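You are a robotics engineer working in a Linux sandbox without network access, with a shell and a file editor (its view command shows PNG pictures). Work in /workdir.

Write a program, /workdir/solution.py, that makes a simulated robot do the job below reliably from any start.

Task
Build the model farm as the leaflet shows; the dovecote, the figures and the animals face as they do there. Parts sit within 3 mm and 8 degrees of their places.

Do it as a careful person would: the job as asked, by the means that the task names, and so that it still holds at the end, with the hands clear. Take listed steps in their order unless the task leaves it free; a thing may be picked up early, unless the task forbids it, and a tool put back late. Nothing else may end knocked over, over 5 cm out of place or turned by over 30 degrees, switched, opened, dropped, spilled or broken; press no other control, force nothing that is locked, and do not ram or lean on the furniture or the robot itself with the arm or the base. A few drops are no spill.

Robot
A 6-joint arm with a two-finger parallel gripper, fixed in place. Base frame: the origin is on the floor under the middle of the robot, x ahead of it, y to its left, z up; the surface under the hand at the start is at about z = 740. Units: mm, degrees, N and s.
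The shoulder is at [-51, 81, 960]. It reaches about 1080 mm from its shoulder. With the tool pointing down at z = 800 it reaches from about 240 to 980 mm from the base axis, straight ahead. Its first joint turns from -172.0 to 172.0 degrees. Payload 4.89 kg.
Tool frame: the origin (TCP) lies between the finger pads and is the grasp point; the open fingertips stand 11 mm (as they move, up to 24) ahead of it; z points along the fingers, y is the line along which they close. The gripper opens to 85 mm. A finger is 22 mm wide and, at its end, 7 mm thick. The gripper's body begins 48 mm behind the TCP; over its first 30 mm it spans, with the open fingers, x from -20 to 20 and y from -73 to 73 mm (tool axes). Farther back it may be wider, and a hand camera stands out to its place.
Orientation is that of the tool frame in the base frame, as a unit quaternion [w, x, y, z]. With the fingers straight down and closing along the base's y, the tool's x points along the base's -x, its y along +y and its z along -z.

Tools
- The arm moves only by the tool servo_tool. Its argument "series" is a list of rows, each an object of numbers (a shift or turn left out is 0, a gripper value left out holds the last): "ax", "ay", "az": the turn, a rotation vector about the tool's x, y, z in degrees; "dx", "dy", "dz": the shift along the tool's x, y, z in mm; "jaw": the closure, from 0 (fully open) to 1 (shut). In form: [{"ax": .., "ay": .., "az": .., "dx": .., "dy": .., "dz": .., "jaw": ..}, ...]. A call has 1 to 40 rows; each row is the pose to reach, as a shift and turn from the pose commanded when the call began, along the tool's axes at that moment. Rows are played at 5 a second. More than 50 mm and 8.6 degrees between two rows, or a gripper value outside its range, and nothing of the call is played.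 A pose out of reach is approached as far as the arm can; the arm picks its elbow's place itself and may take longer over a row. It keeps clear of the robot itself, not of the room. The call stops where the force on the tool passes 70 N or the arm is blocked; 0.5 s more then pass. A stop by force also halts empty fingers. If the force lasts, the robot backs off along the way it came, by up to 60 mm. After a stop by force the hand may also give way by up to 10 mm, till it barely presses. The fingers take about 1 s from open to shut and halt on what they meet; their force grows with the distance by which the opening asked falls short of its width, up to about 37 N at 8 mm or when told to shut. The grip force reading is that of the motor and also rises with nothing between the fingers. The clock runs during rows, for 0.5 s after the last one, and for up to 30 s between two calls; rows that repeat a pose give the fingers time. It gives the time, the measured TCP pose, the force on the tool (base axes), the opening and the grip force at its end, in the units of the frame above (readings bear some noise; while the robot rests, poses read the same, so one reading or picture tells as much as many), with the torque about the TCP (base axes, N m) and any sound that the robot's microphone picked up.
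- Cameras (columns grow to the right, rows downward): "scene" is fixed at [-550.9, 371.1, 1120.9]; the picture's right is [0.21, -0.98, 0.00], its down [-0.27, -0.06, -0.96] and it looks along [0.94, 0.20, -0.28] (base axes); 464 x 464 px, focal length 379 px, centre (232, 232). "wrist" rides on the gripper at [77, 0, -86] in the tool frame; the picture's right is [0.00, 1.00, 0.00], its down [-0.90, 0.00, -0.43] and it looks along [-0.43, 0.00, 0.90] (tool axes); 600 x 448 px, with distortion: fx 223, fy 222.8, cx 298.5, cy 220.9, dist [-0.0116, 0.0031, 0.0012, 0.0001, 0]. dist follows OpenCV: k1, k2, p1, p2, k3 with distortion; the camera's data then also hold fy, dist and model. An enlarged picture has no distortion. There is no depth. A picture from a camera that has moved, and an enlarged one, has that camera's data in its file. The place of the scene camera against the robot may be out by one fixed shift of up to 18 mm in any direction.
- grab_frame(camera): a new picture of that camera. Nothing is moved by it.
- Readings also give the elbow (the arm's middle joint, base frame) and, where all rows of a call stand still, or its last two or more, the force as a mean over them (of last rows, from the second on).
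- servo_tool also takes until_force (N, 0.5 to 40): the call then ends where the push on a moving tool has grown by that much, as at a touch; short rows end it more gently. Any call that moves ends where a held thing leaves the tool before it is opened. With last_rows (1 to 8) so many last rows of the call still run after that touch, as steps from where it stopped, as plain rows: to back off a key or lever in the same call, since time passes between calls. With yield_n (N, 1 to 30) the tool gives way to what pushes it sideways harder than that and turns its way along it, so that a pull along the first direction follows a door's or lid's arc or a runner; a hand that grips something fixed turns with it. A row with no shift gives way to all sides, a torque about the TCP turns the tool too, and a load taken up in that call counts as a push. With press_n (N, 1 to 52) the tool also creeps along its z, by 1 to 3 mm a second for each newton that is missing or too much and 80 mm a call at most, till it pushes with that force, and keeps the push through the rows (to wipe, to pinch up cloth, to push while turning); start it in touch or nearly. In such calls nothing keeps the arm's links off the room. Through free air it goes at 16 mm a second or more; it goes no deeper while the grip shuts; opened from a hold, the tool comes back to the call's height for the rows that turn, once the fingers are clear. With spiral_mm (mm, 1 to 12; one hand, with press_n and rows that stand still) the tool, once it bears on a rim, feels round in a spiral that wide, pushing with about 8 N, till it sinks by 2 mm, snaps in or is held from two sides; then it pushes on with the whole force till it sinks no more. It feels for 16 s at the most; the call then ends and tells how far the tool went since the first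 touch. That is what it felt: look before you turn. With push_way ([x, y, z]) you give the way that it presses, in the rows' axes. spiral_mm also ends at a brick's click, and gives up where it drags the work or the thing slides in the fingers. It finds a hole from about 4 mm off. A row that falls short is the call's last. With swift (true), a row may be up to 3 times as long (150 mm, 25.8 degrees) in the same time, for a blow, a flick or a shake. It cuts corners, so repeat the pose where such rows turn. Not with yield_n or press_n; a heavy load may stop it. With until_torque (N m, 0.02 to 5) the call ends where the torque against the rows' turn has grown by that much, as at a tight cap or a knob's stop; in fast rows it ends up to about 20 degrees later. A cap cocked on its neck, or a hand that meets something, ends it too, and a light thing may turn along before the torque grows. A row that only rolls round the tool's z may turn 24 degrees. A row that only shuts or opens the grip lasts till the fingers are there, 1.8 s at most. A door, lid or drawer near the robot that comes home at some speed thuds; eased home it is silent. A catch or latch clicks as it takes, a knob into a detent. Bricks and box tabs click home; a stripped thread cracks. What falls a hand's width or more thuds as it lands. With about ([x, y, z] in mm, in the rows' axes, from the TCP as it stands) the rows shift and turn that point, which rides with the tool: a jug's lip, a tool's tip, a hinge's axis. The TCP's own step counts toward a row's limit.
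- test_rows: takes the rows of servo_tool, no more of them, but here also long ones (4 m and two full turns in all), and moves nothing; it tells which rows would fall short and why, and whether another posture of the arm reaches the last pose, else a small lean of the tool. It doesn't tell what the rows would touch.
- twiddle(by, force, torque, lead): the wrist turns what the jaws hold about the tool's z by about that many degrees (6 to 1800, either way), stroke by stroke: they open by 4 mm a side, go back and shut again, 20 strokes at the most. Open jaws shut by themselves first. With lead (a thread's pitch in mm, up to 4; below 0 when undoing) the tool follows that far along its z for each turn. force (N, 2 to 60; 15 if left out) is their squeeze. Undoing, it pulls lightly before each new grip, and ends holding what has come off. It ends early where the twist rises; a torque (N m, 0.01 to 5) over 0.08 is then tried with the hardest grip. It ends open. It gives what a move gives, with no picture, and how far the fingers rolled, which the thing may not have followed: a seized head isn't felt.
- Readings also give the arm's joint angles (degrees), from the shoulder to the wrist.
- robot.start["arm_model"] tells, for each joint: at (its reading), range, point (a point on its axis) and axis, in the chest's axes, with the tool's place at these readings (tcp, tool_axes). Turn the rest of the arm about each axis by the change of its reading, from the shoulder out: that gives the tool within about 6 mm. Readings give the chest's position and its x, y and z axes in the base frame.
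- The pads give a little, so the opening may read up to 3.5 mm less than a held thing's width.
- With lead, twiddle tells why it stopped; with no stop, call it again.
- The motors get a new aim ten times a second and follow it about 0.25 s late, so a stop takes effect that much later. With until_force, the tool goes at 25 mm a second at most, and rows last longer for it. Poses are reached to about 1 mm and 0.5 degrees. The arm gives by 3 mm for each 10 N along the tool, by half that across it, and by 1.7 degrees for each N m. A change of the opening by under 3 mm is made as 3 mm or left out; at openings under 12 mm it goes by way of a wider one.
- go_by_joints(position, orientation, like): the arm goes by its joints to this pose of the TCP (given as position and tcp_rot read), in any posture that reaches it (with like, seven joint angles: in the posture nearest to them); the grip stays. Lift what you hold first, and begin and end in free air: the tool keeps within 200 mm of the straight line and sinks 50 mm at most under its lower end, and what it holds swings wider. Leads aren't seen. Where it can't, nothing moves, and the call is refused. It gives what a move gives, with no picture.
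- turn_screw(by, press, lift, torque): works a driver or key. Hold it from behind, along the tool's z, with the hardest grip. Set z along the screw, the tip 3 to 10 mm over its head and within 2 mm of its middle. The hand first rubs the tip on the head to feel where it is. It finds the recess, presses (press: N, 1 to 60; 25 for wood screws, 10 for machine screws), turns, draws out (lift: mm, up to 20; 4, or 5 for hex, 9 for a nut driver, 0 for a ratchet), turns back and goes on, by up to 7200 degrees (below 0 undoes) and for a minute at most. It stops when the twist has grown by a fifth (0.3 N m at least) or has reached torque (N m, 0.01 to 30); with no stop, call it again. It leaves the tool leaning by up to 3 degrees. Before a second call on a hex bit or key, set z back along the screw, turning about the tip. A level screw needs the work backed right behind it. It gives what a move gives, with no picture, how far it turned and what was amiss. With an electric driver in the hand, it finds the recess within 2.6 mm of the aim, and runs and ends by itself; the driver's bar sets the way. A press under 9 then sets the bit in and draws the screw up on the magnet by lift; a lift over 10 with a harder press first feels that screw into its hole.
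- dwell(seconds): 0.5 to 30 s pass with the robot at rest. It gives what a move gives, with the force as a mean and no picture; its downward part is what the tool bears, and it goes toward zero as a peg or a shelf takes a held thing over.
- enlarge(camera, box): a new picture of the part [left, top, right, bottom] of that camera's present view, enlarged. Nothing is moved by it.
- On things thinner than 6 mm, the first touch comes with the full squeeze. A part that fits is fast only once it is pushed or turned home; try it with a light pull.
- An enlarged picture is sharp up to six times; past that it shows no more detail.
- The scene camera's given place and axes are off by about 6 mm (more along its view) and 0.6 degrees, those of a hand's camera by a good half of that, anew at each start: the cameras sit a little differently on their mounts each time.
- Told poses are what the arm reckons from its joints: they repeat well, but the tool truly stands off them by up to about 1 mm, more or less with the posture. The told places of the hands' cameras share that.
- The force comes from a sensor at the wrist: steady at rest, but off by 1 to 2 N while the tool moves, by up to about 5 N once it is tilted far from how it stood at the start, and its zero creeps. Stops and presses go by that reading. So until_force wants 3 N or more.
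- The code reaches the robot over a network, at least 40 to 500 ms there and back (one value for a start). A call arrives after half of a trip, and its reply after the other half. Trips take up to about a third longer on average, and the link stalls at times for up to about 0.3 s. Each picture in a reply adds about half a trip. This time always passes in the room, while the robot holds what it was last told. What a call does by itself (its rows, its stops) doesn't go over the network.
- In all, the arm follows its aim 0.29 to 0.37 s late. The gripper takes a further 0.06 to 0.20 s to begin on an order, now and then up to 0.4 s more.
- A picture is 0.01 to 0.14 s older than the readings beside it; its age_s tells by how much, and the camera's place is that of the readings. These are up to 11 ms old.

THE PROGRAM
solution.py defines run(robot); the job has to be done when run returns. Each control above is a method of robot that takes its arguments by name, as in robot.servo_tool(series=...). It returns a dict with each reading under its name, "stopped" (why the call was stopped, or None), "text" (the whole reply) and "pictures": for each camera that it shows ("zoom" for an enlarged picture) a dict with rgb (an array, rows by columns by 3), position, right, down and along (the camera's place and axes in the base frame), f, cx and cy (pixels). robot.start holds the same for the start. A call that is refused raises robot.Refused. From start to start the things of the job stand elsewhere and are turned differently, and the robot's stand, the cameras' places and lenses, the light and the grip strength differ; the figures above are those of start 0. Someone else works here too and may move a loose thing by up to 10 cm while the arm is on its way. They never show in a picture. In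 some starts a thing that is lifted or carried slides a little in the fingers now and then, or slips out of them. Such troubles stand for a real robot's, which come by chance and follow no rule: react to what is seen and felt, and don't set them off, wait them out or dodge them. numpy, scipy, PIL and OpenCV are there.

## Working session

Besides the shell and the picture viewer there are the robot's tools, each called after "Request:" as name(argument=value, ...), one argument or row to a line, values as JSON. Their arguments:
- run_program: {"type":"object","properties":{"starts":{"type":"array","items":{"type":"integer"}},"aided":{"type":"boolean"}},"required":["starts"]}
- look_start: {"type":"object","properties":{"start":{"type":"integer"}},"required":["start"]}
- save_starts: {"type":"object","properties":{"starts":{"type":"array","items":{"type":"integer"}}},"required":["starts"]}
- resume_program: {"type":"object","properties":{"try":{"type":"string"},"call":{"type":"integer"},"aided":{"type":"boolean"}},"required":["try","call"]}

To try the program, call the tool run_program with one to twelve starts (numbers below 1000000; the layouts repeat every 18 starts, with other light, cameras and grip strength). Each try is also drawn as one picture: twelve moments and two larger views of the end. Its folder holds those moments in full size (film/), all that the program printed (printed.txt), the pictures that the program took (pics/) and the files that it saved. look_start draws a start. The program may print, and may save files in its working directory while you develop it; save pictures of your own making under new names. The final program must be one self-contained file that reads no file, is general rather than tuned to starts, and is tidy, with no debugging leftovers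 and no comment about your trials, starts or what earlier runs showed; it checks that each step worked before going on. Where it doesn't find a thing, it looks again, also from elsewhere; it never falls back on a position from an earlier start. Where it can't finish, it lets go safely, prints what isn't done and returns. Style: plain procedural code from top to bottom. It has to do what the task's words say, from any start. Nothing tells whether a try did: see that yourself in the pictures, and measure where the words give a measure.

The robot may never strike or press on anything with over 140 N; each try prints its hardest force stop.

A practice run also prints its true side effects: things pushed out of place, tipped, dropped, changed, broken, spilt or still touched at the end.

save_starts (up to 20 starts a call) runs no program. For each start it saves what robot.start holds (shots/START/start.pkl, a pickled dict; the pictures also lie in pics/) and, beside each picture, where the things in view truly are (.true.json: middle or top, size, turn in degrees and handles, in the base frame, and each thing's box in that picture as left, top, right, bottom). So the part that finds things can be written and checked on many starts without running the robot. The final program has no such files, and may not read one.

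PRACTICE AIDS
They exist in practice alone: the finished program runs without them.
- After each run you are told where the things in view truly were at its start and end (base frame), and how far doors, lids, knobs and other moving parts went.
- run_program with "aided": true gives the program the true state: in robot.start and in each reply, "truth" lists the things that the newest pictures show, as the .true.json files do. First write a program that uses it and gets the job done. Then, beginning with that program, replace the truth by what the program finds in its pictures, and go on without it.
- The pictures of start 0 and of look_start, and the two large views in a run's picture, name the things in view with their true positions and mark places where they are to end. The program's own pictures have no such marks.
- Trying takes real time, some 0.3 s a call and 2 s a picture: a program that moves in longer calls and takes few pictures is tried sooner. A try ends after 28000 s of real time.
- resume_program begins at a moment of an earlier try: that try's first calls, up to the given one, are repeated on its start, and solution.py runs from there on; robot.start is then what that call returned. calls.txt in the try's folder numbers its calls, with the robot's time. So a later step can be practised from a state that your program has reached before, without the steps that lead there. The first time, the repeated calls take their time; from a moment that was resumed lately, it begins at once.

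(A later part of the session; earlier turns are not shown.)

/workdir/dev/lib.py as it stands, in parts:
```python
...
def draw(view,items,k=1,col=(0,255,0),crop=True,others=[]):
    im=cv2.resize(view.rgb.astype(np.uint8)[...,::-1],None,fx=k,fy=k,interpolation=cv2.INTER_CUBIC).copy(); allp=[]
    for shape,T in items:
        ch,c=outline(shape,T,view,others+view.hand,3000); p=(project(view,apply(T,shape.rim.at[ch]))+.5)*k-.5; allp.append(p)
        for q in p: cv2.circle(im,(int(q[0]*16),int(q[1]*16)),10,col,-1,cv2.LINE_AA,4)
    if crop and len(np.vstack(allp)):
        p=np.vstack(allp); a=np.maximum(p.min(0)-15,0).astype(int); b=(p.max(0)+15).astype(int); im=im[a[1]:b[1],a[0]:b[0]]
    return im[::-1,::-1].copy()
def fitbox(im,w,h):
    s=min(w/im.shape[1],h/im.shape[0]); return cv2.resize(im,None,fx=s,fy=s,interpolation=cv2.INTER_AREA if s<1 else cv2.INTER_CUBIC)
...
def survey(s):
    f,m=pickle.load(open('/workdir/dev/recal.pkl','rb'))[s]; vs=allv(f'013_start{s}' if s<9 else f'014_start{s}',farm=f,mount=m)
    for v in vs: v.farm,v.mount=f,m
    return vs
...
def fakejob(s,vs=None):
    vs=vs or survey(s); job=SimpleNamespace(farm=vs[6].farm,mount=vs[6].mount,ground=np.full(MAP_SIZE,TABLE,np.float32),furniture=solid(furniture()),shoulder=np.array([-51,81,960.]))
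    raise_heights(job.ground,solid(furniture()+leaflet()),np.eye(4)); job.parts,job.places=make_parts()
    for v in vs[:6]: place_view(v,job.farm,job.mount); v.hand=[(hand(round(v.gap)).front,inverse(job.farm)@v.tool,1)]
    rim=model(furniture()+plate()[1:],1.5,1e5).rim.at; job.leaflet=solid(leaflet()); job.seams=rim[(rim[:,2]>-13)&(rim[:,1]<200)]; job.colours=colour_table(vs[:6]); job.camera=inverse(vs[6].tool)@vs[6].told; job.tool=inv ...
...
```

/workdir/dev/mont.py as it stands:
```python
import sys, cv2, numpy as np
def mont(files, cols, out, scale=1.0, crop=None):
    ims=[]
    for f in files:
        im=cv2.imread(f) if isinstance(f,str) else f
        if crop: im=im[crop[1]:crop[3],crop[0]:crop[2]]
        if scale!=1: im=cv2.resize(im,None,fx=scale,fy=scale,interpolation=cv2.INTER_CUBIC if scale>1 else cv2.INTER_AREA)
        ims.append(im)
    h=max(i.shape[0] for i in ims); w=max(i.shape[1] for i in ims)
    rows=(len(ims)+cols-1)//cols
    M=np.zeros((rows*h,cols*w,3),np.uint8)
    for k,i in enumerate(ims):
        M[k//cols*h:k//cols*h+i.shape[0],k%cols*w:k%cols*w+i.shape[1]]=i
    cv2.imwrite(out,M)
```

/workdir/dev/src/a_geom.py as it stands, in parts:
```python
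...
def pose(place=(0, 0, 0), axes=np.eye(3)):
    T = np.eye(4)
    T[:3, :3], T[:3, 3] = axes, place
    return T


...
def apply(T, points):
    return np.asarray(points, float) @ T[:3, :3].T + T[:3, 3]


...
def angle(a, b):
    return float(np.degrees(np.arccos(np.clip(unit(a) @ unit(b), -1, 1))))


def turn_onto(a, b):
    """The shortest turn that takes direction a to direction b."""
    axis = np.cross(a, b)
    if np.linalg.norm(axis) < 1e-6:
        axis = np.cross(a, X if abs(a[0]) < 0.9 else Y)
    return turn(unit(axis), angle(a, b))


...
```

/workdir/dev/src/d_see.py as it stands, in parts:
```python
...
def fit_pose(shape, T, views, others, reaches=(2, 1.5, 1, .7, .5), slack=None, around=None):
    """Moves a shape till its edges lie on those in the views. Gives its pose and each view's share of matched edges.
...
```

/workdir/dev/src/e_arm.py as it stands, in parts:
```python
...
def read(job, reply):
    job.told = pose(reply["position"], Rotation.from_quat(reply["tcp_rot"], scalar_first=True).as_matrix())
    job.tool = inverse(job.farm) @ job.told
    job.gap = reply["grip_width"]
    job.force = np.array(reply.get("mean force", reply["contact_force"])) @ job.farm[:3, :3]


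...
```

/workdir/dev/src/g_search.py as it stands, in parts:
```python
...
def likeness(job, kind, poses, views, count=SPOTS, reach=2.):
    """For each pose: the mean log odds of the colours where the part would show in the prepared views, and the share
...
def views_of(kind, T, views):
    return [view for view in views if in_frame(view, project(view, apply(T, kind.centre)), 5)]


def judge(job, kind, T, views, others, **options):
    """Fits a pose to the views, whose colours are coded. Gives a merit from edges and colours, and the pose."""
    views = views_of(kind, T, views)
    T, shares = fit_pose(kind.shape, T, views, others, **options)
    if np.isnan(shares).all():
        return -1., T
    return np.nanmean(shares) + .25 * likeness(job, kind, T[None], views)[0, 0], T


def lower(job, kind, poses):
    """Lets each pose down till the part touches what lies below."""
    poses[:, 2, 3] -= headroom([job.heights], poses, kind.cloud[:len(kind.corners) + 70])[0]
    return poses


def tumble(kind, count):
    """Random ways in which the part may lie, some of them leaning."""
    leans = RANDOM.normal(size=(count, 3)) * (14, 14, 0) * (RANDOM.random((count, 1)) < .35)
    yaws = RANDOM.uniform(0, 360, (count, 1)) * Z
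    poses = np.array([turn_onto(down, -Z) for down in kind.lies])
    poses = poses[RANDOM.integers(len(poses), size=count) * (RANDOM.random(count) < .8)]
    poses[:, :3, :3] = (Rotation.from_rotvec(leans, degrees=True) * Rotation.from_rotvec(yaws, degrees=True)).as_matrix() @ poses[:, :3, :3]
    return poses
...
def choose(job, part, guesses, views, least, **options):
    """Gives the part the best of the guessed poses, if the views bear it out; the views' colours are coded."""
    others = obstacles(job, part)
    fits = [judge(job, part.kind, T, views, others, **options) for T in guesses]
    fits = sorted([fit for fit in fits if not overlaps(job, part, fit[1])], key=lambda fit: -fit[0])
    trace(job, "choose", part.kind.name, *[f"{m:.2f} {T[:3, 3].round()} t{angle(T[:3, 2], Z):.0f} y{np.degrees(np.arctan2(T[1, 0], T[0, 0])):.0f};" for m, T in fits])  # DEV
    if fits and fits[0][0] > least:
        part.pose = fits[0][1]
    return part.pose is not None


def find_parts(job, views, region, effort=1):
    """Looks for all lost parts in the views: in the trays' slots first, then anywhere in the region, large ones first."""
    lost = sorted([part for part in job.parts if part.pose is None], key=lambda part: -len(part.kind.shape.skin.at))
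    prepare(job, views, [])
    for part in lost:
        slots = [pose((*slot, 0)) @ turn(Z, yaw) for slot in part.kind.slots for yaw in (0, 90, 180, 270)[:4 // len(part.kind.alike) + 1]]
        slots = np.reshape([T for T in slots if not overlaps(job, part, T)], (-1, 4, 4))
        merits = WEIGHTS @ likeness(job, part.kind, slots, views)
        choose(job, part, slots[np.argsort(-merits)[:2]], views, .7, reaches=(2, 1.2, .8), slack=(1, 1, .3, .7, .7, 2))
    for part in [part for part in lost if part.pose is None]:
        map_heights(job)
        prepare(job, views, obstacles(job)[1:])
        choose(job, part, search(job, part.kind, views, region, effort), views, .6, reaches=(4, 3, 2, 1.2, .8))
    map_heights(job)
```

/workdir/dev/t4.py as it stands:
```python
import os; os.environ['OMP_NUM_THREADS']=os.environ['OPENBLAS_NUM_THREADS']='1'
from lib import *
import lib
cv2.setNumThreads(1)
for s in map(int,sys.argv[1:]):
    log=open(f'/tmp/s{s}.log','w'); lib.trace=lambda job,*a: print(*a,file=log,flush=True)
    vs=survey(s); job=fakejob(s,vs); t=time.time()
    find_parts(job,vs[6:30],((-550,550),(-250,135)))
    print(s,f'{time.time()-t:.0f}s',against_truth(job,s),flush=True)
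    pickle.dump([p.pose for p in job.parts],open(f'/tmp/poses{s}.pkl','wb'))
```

View /workdir/dev/m1.png

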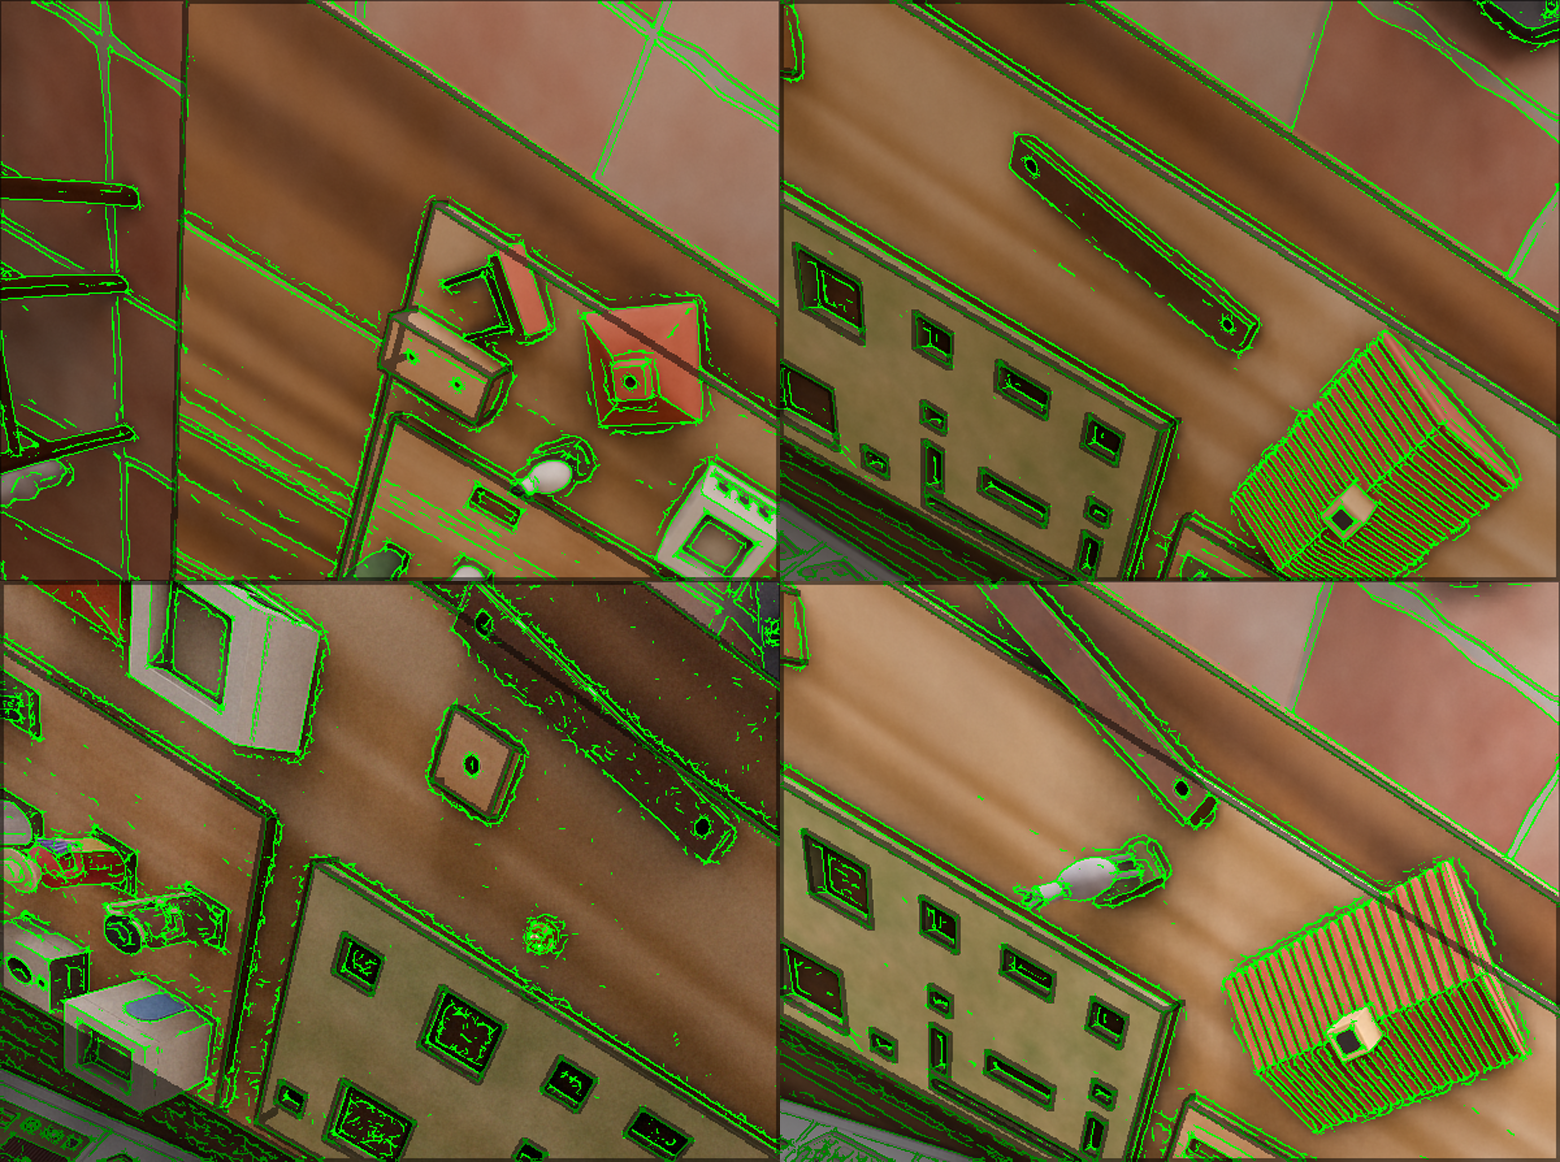

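```bash
cd /workdir/dev; python - <<'E'
s=open('src/g_search.py').read()
a=s.index("def judge"); b=s.index("def lower")
s=s[:a]+'''def judge(job, kind, T, views, others, **options):
    """Fits a pose to the prepared views. Gives a merit from edges and colours, and the pose."""
    views = views_of(kind, T, views)
    T, shares = fit_pose(kind.shape, T, views, others, **options)
    if np.isnan(shares).all():
        return -1., T
    return np.nanmean(shares) + .2 * likeness(job, kind, T[None], views)[0, 0], T


def settle(job, kind, fit, views, others):
    """Lays a fitted pose level if it nearly is and the views agree."""
    merit, T = fit
    down = min(kind.lies @ T[:3, :3].T, key=lambda way: way[2])
    if angle(down, -Z) > 12:
        return fit
    middle = apply(T, kind.centre)
    level = judge(job, kind, pose(middle) @ turn_onto(down, -Z) @ pose(-middle) @ T, views, others,
                  reaches=(2, 1.2, .8), slack=(3, 3, 1, .01, .01, 5))
    return level if level[0] > merit - .07 else fit


'''+s[b:]
s=s.replace("part.pose = fits[0][1]","part.pose = settle(job, part.kind, fits[0], views, others)[1]")
s=s.replace("views, .6, reaches=(4, 3, 2, 1.2, .8))","views, .68, reaches=(3, 2, 1.2, .8))")
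open('src/g_search.py','w').write(s)
E
sed -i "s#/tmp/poses{s}#ref/poses{s}#" t4.py; python t4.py 0 1 2 3 4 5 6 7 8 > /tmp/a & python t4.py 9 10 11 12 13 14 15 16 17 > /tmp/b; wait; cat /tmp/a /tmp/b; python - <<'E'
import re,glob,collections
best=collections.defaultdict(list); sec=collections.defaultdict(list)
for s in range(18):
    L=open(f'/tmp/s{s}.log').read().splitlines()
    for i,l in enumerate(L):
        m=re.match(r'choose ([a-z ]+?) (-?\d.*)',l)
        if not m: continue
        c=[(float(a),[float(x) for x in p.split()]) for a,p in re.findall(r'(-?\d\.\d+) \[(.*?)\]',m.group(2))]
        k=m.group(1)+(' S' if L[i-1].startswith('search') else ''); best[k].append(c[0][0])
        o=[a for a,p in c if sum((x-y)**2 for x,y in zip(p,c[0][1]))>90**2]
        if o and k[-1]=='S': sec[k].append(o[0])
for k in best: print(k,[b for b in sorted(best[k])][:7],'..',max(best[k]),'far rivals',sorted(sec[k])[-3:])
E
```

```text
0 22s []
1 19s []
2 18s []
3 19s ['canopy d2.3 dt1 dy0']
4 21s []
5 20s ['dovecote_foot d0.3 dt0 dy180']
6 22s []
7 25s []
8 17s []
9 20s []
10 19s ['barn_roof d3.5 dt0 dy0']
11 23s ['short_wall d2.2 dt0 dy1']
12 20s []
13 21s []
14 20s []
15 17s []
16 17s []
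17 17s ['barn_roof d4.3 dt0 dy0']
long wall [1.07, 1.1, 1.15, 1.17, 1.17, 1.19, 1.2] .. 1.25 far rivals []
dovecote foot [0.97, 1.06, 1.07, 1.08, 1.09, 1.1, 1.14] .. 1.24 far rivals []
short wall [-0.09, 0.01, 0.03, 0.03, 0.04, 0.04, 0.05] .. 1.22 far rivals []
well [1.07, 1.08, 1.11, 1.15, 1.16, 1.17, 1.19] .. 1.3 far rivals []
cypress [0.95, 0.99, 1.04, 1.04, 1.05, 1.05, 1.06] .. 1.23 far rivals []
donkey [-0.1, -0.07, -0.04, -0.04, -0.04, -0.02, -0.0] .. 1.09 far rivals []
flower seller [0.78, 0.82, 0.83, 0.85, 0.87, 0.89, 0.89] .. 1.02 far rivals []
shepherd [0.14, 0.83, 0.83, 0.86, 0.87, 0.89, 0.9] .. 1.05 far rivals []
hen keeper [0.92, 0.94, 0.94, 0.95, 0.96, 0.98, 0.98] .. 1.1 far rivals []
sheep [-0.08, 1.04, 1.06, 1.07, 1.12, 1.12, 1.12] .. 1.2 far rivals []
post [1.01, 1.01, 1.01, 1.01, 1.01, 1.02, 1.03] .. 1.17 far rivals []
barn roof S [0.8, 0.8, 0.81, 0.82, 0.82, 0.83, 0.84] .. 0.98 far rivals [0.51, 0.55, 0.65]
dovecote loft S [1.11, 1.15, 1.16, 1.16, 1.18, 1.22, 1.24] .. 1.32 far rivals [0.51, 0.53, 0.6]
dovecote roof S [1.04, 1.11, 1.12, 1.12, 1.13, 1.14, 1.15] .. 1.31 far rivals [0.33, 0.4, 0.44]
beam S [0.74, 0.91, 0.92, 0.95, 0.96, 0.99, 1.02] .. 1.18 far rivals [0.65, 0.67, 0.7]
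short wall S [0.88, 1.02, 1.03, 1.04, 1.05, 1.07, 1.07] .. 1.21 far rivals [1.11, 1.12, 1.14]
donkey S [0.74, 0.95, 1.01, 1.03, 1.04, 1.06, 1.07] .. 1.14 far rivals [0.43, 0.44, 0.44]
canopy S [0.85, 0.86, 0.91, 0.94, 0.96, 1.01, 1.03] .. 1.18 far rivals [0.54, 0.55, 0.57]
finial S [0.88, 0.93, 0.97, 0.97, 0.98, 1.0, 1.01] .. 1.13 far rivals [0.49, 0.51, 0.67]
shepherd S [0.99] .. 0.99 far rivals [0.49]
sheep S [0.95] .. 0.95 far rivals [0.33]
```

```bash
cd /workdir/dev; grep -h "choose dovecote foot" /tmp/s[0-9].log; grep -h -A1 "search barn roof" /tmp/s10.log /tmp/s17.log; cat > t2.py <<'E'
from lib import *
ims=[]
for s,k in ((5,9),(10,7),(17,7)):
    vs=survey(s); job=fakejob(s,vs); P=pickle.load(open(f'ref/poses{s}.pkl','rb')); p=job.parts[k]
    V=views_of(p.kind,P[k],vs[6:30])[:4]
    ims+=[fitbox(draw(v,[(p.kind.shape,P[k])],2.5),400,400) for v in V]+[np.zeros((9,9,3),np.uint8)]*(4-len(V))
mont(ims,4,'m1.png')
E
python t2.py
```

```text
choose dovecote foot 1.19 [220.  65.   0.] t0 y-0; 1.12 [220.  65.   0.] t0 y180;
choose dovecote foot 1.16 [220.  65.  -0.] t0 y-0; 1.11 [220.  65.  -0.] t0 y180;
choose dovecote foot 1.24 [220.  65.   0.] t0 y-0; 1.14 [220.  65.   0.] t0 y180;
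choose dovecote foot 1.17 [220.  65.   0.] t0 y0; 1.08 [220.  65.   0.] t0 y-90;
choose dovecote foot 1.19 [220.  65.   0.] t0 y-0; 1.14 [220.  65.   0.] t0 y180;
choose dovecote foot 1.08 [220.  65.   0.] t0 y180; 1.08 [220.  65.   0.] t0 y-0;
choose dovecote foot 1.07 [220.  65.   0.] t0 y-0; 1.03 [220.  65.   0.] t0 y180;
choose dovecote foot 1.10 [220.  65.   0.] t0 y-0; 0.98 [220.  65.   0.] t0 y90;
choose dovecote foot 1.21 [220.  65.  -0.] t0 y-0; 1.15 [220.  65.  -0.] t0 y180;
choose dovecote foot 1.17 [220.  65.   0.] t0 y-0; 1.08 [220.  65.   0.] t0 y90;
search barn roof [[1.1, 0.59], [1.03, 0.54], [0.76, 0.51], [0.79, 0.46], [0.51, 0.38]]
choose barn roof 0.82 [-263. -153.    3.] t2 y-57; 0.81 [-263. -152.    0.] t0 y-57; 0.72 [-257. -160.    2.] t2 y123; 0.71 [-256. -165.    2.] t1 y-57; 0.60 [-278. -130.    2.] t1 y-58;
--
search barn roof [[1.15, 0.61], [1.19, 0.57], [1.21, 0.56], [1.23, 0.51], [0.42, 0.34]]
choose barn roof 0.95 [-381. -163.    4.] t3 y113; 0.87 [-380. -165.    3.] t2 y113; 0.85 [-382. -162.    1.] t1 y113; 0.81 [-383. -159.    6.] t7 y-67; 0.47 [-391. -128.    4.] t9 y-69;
```

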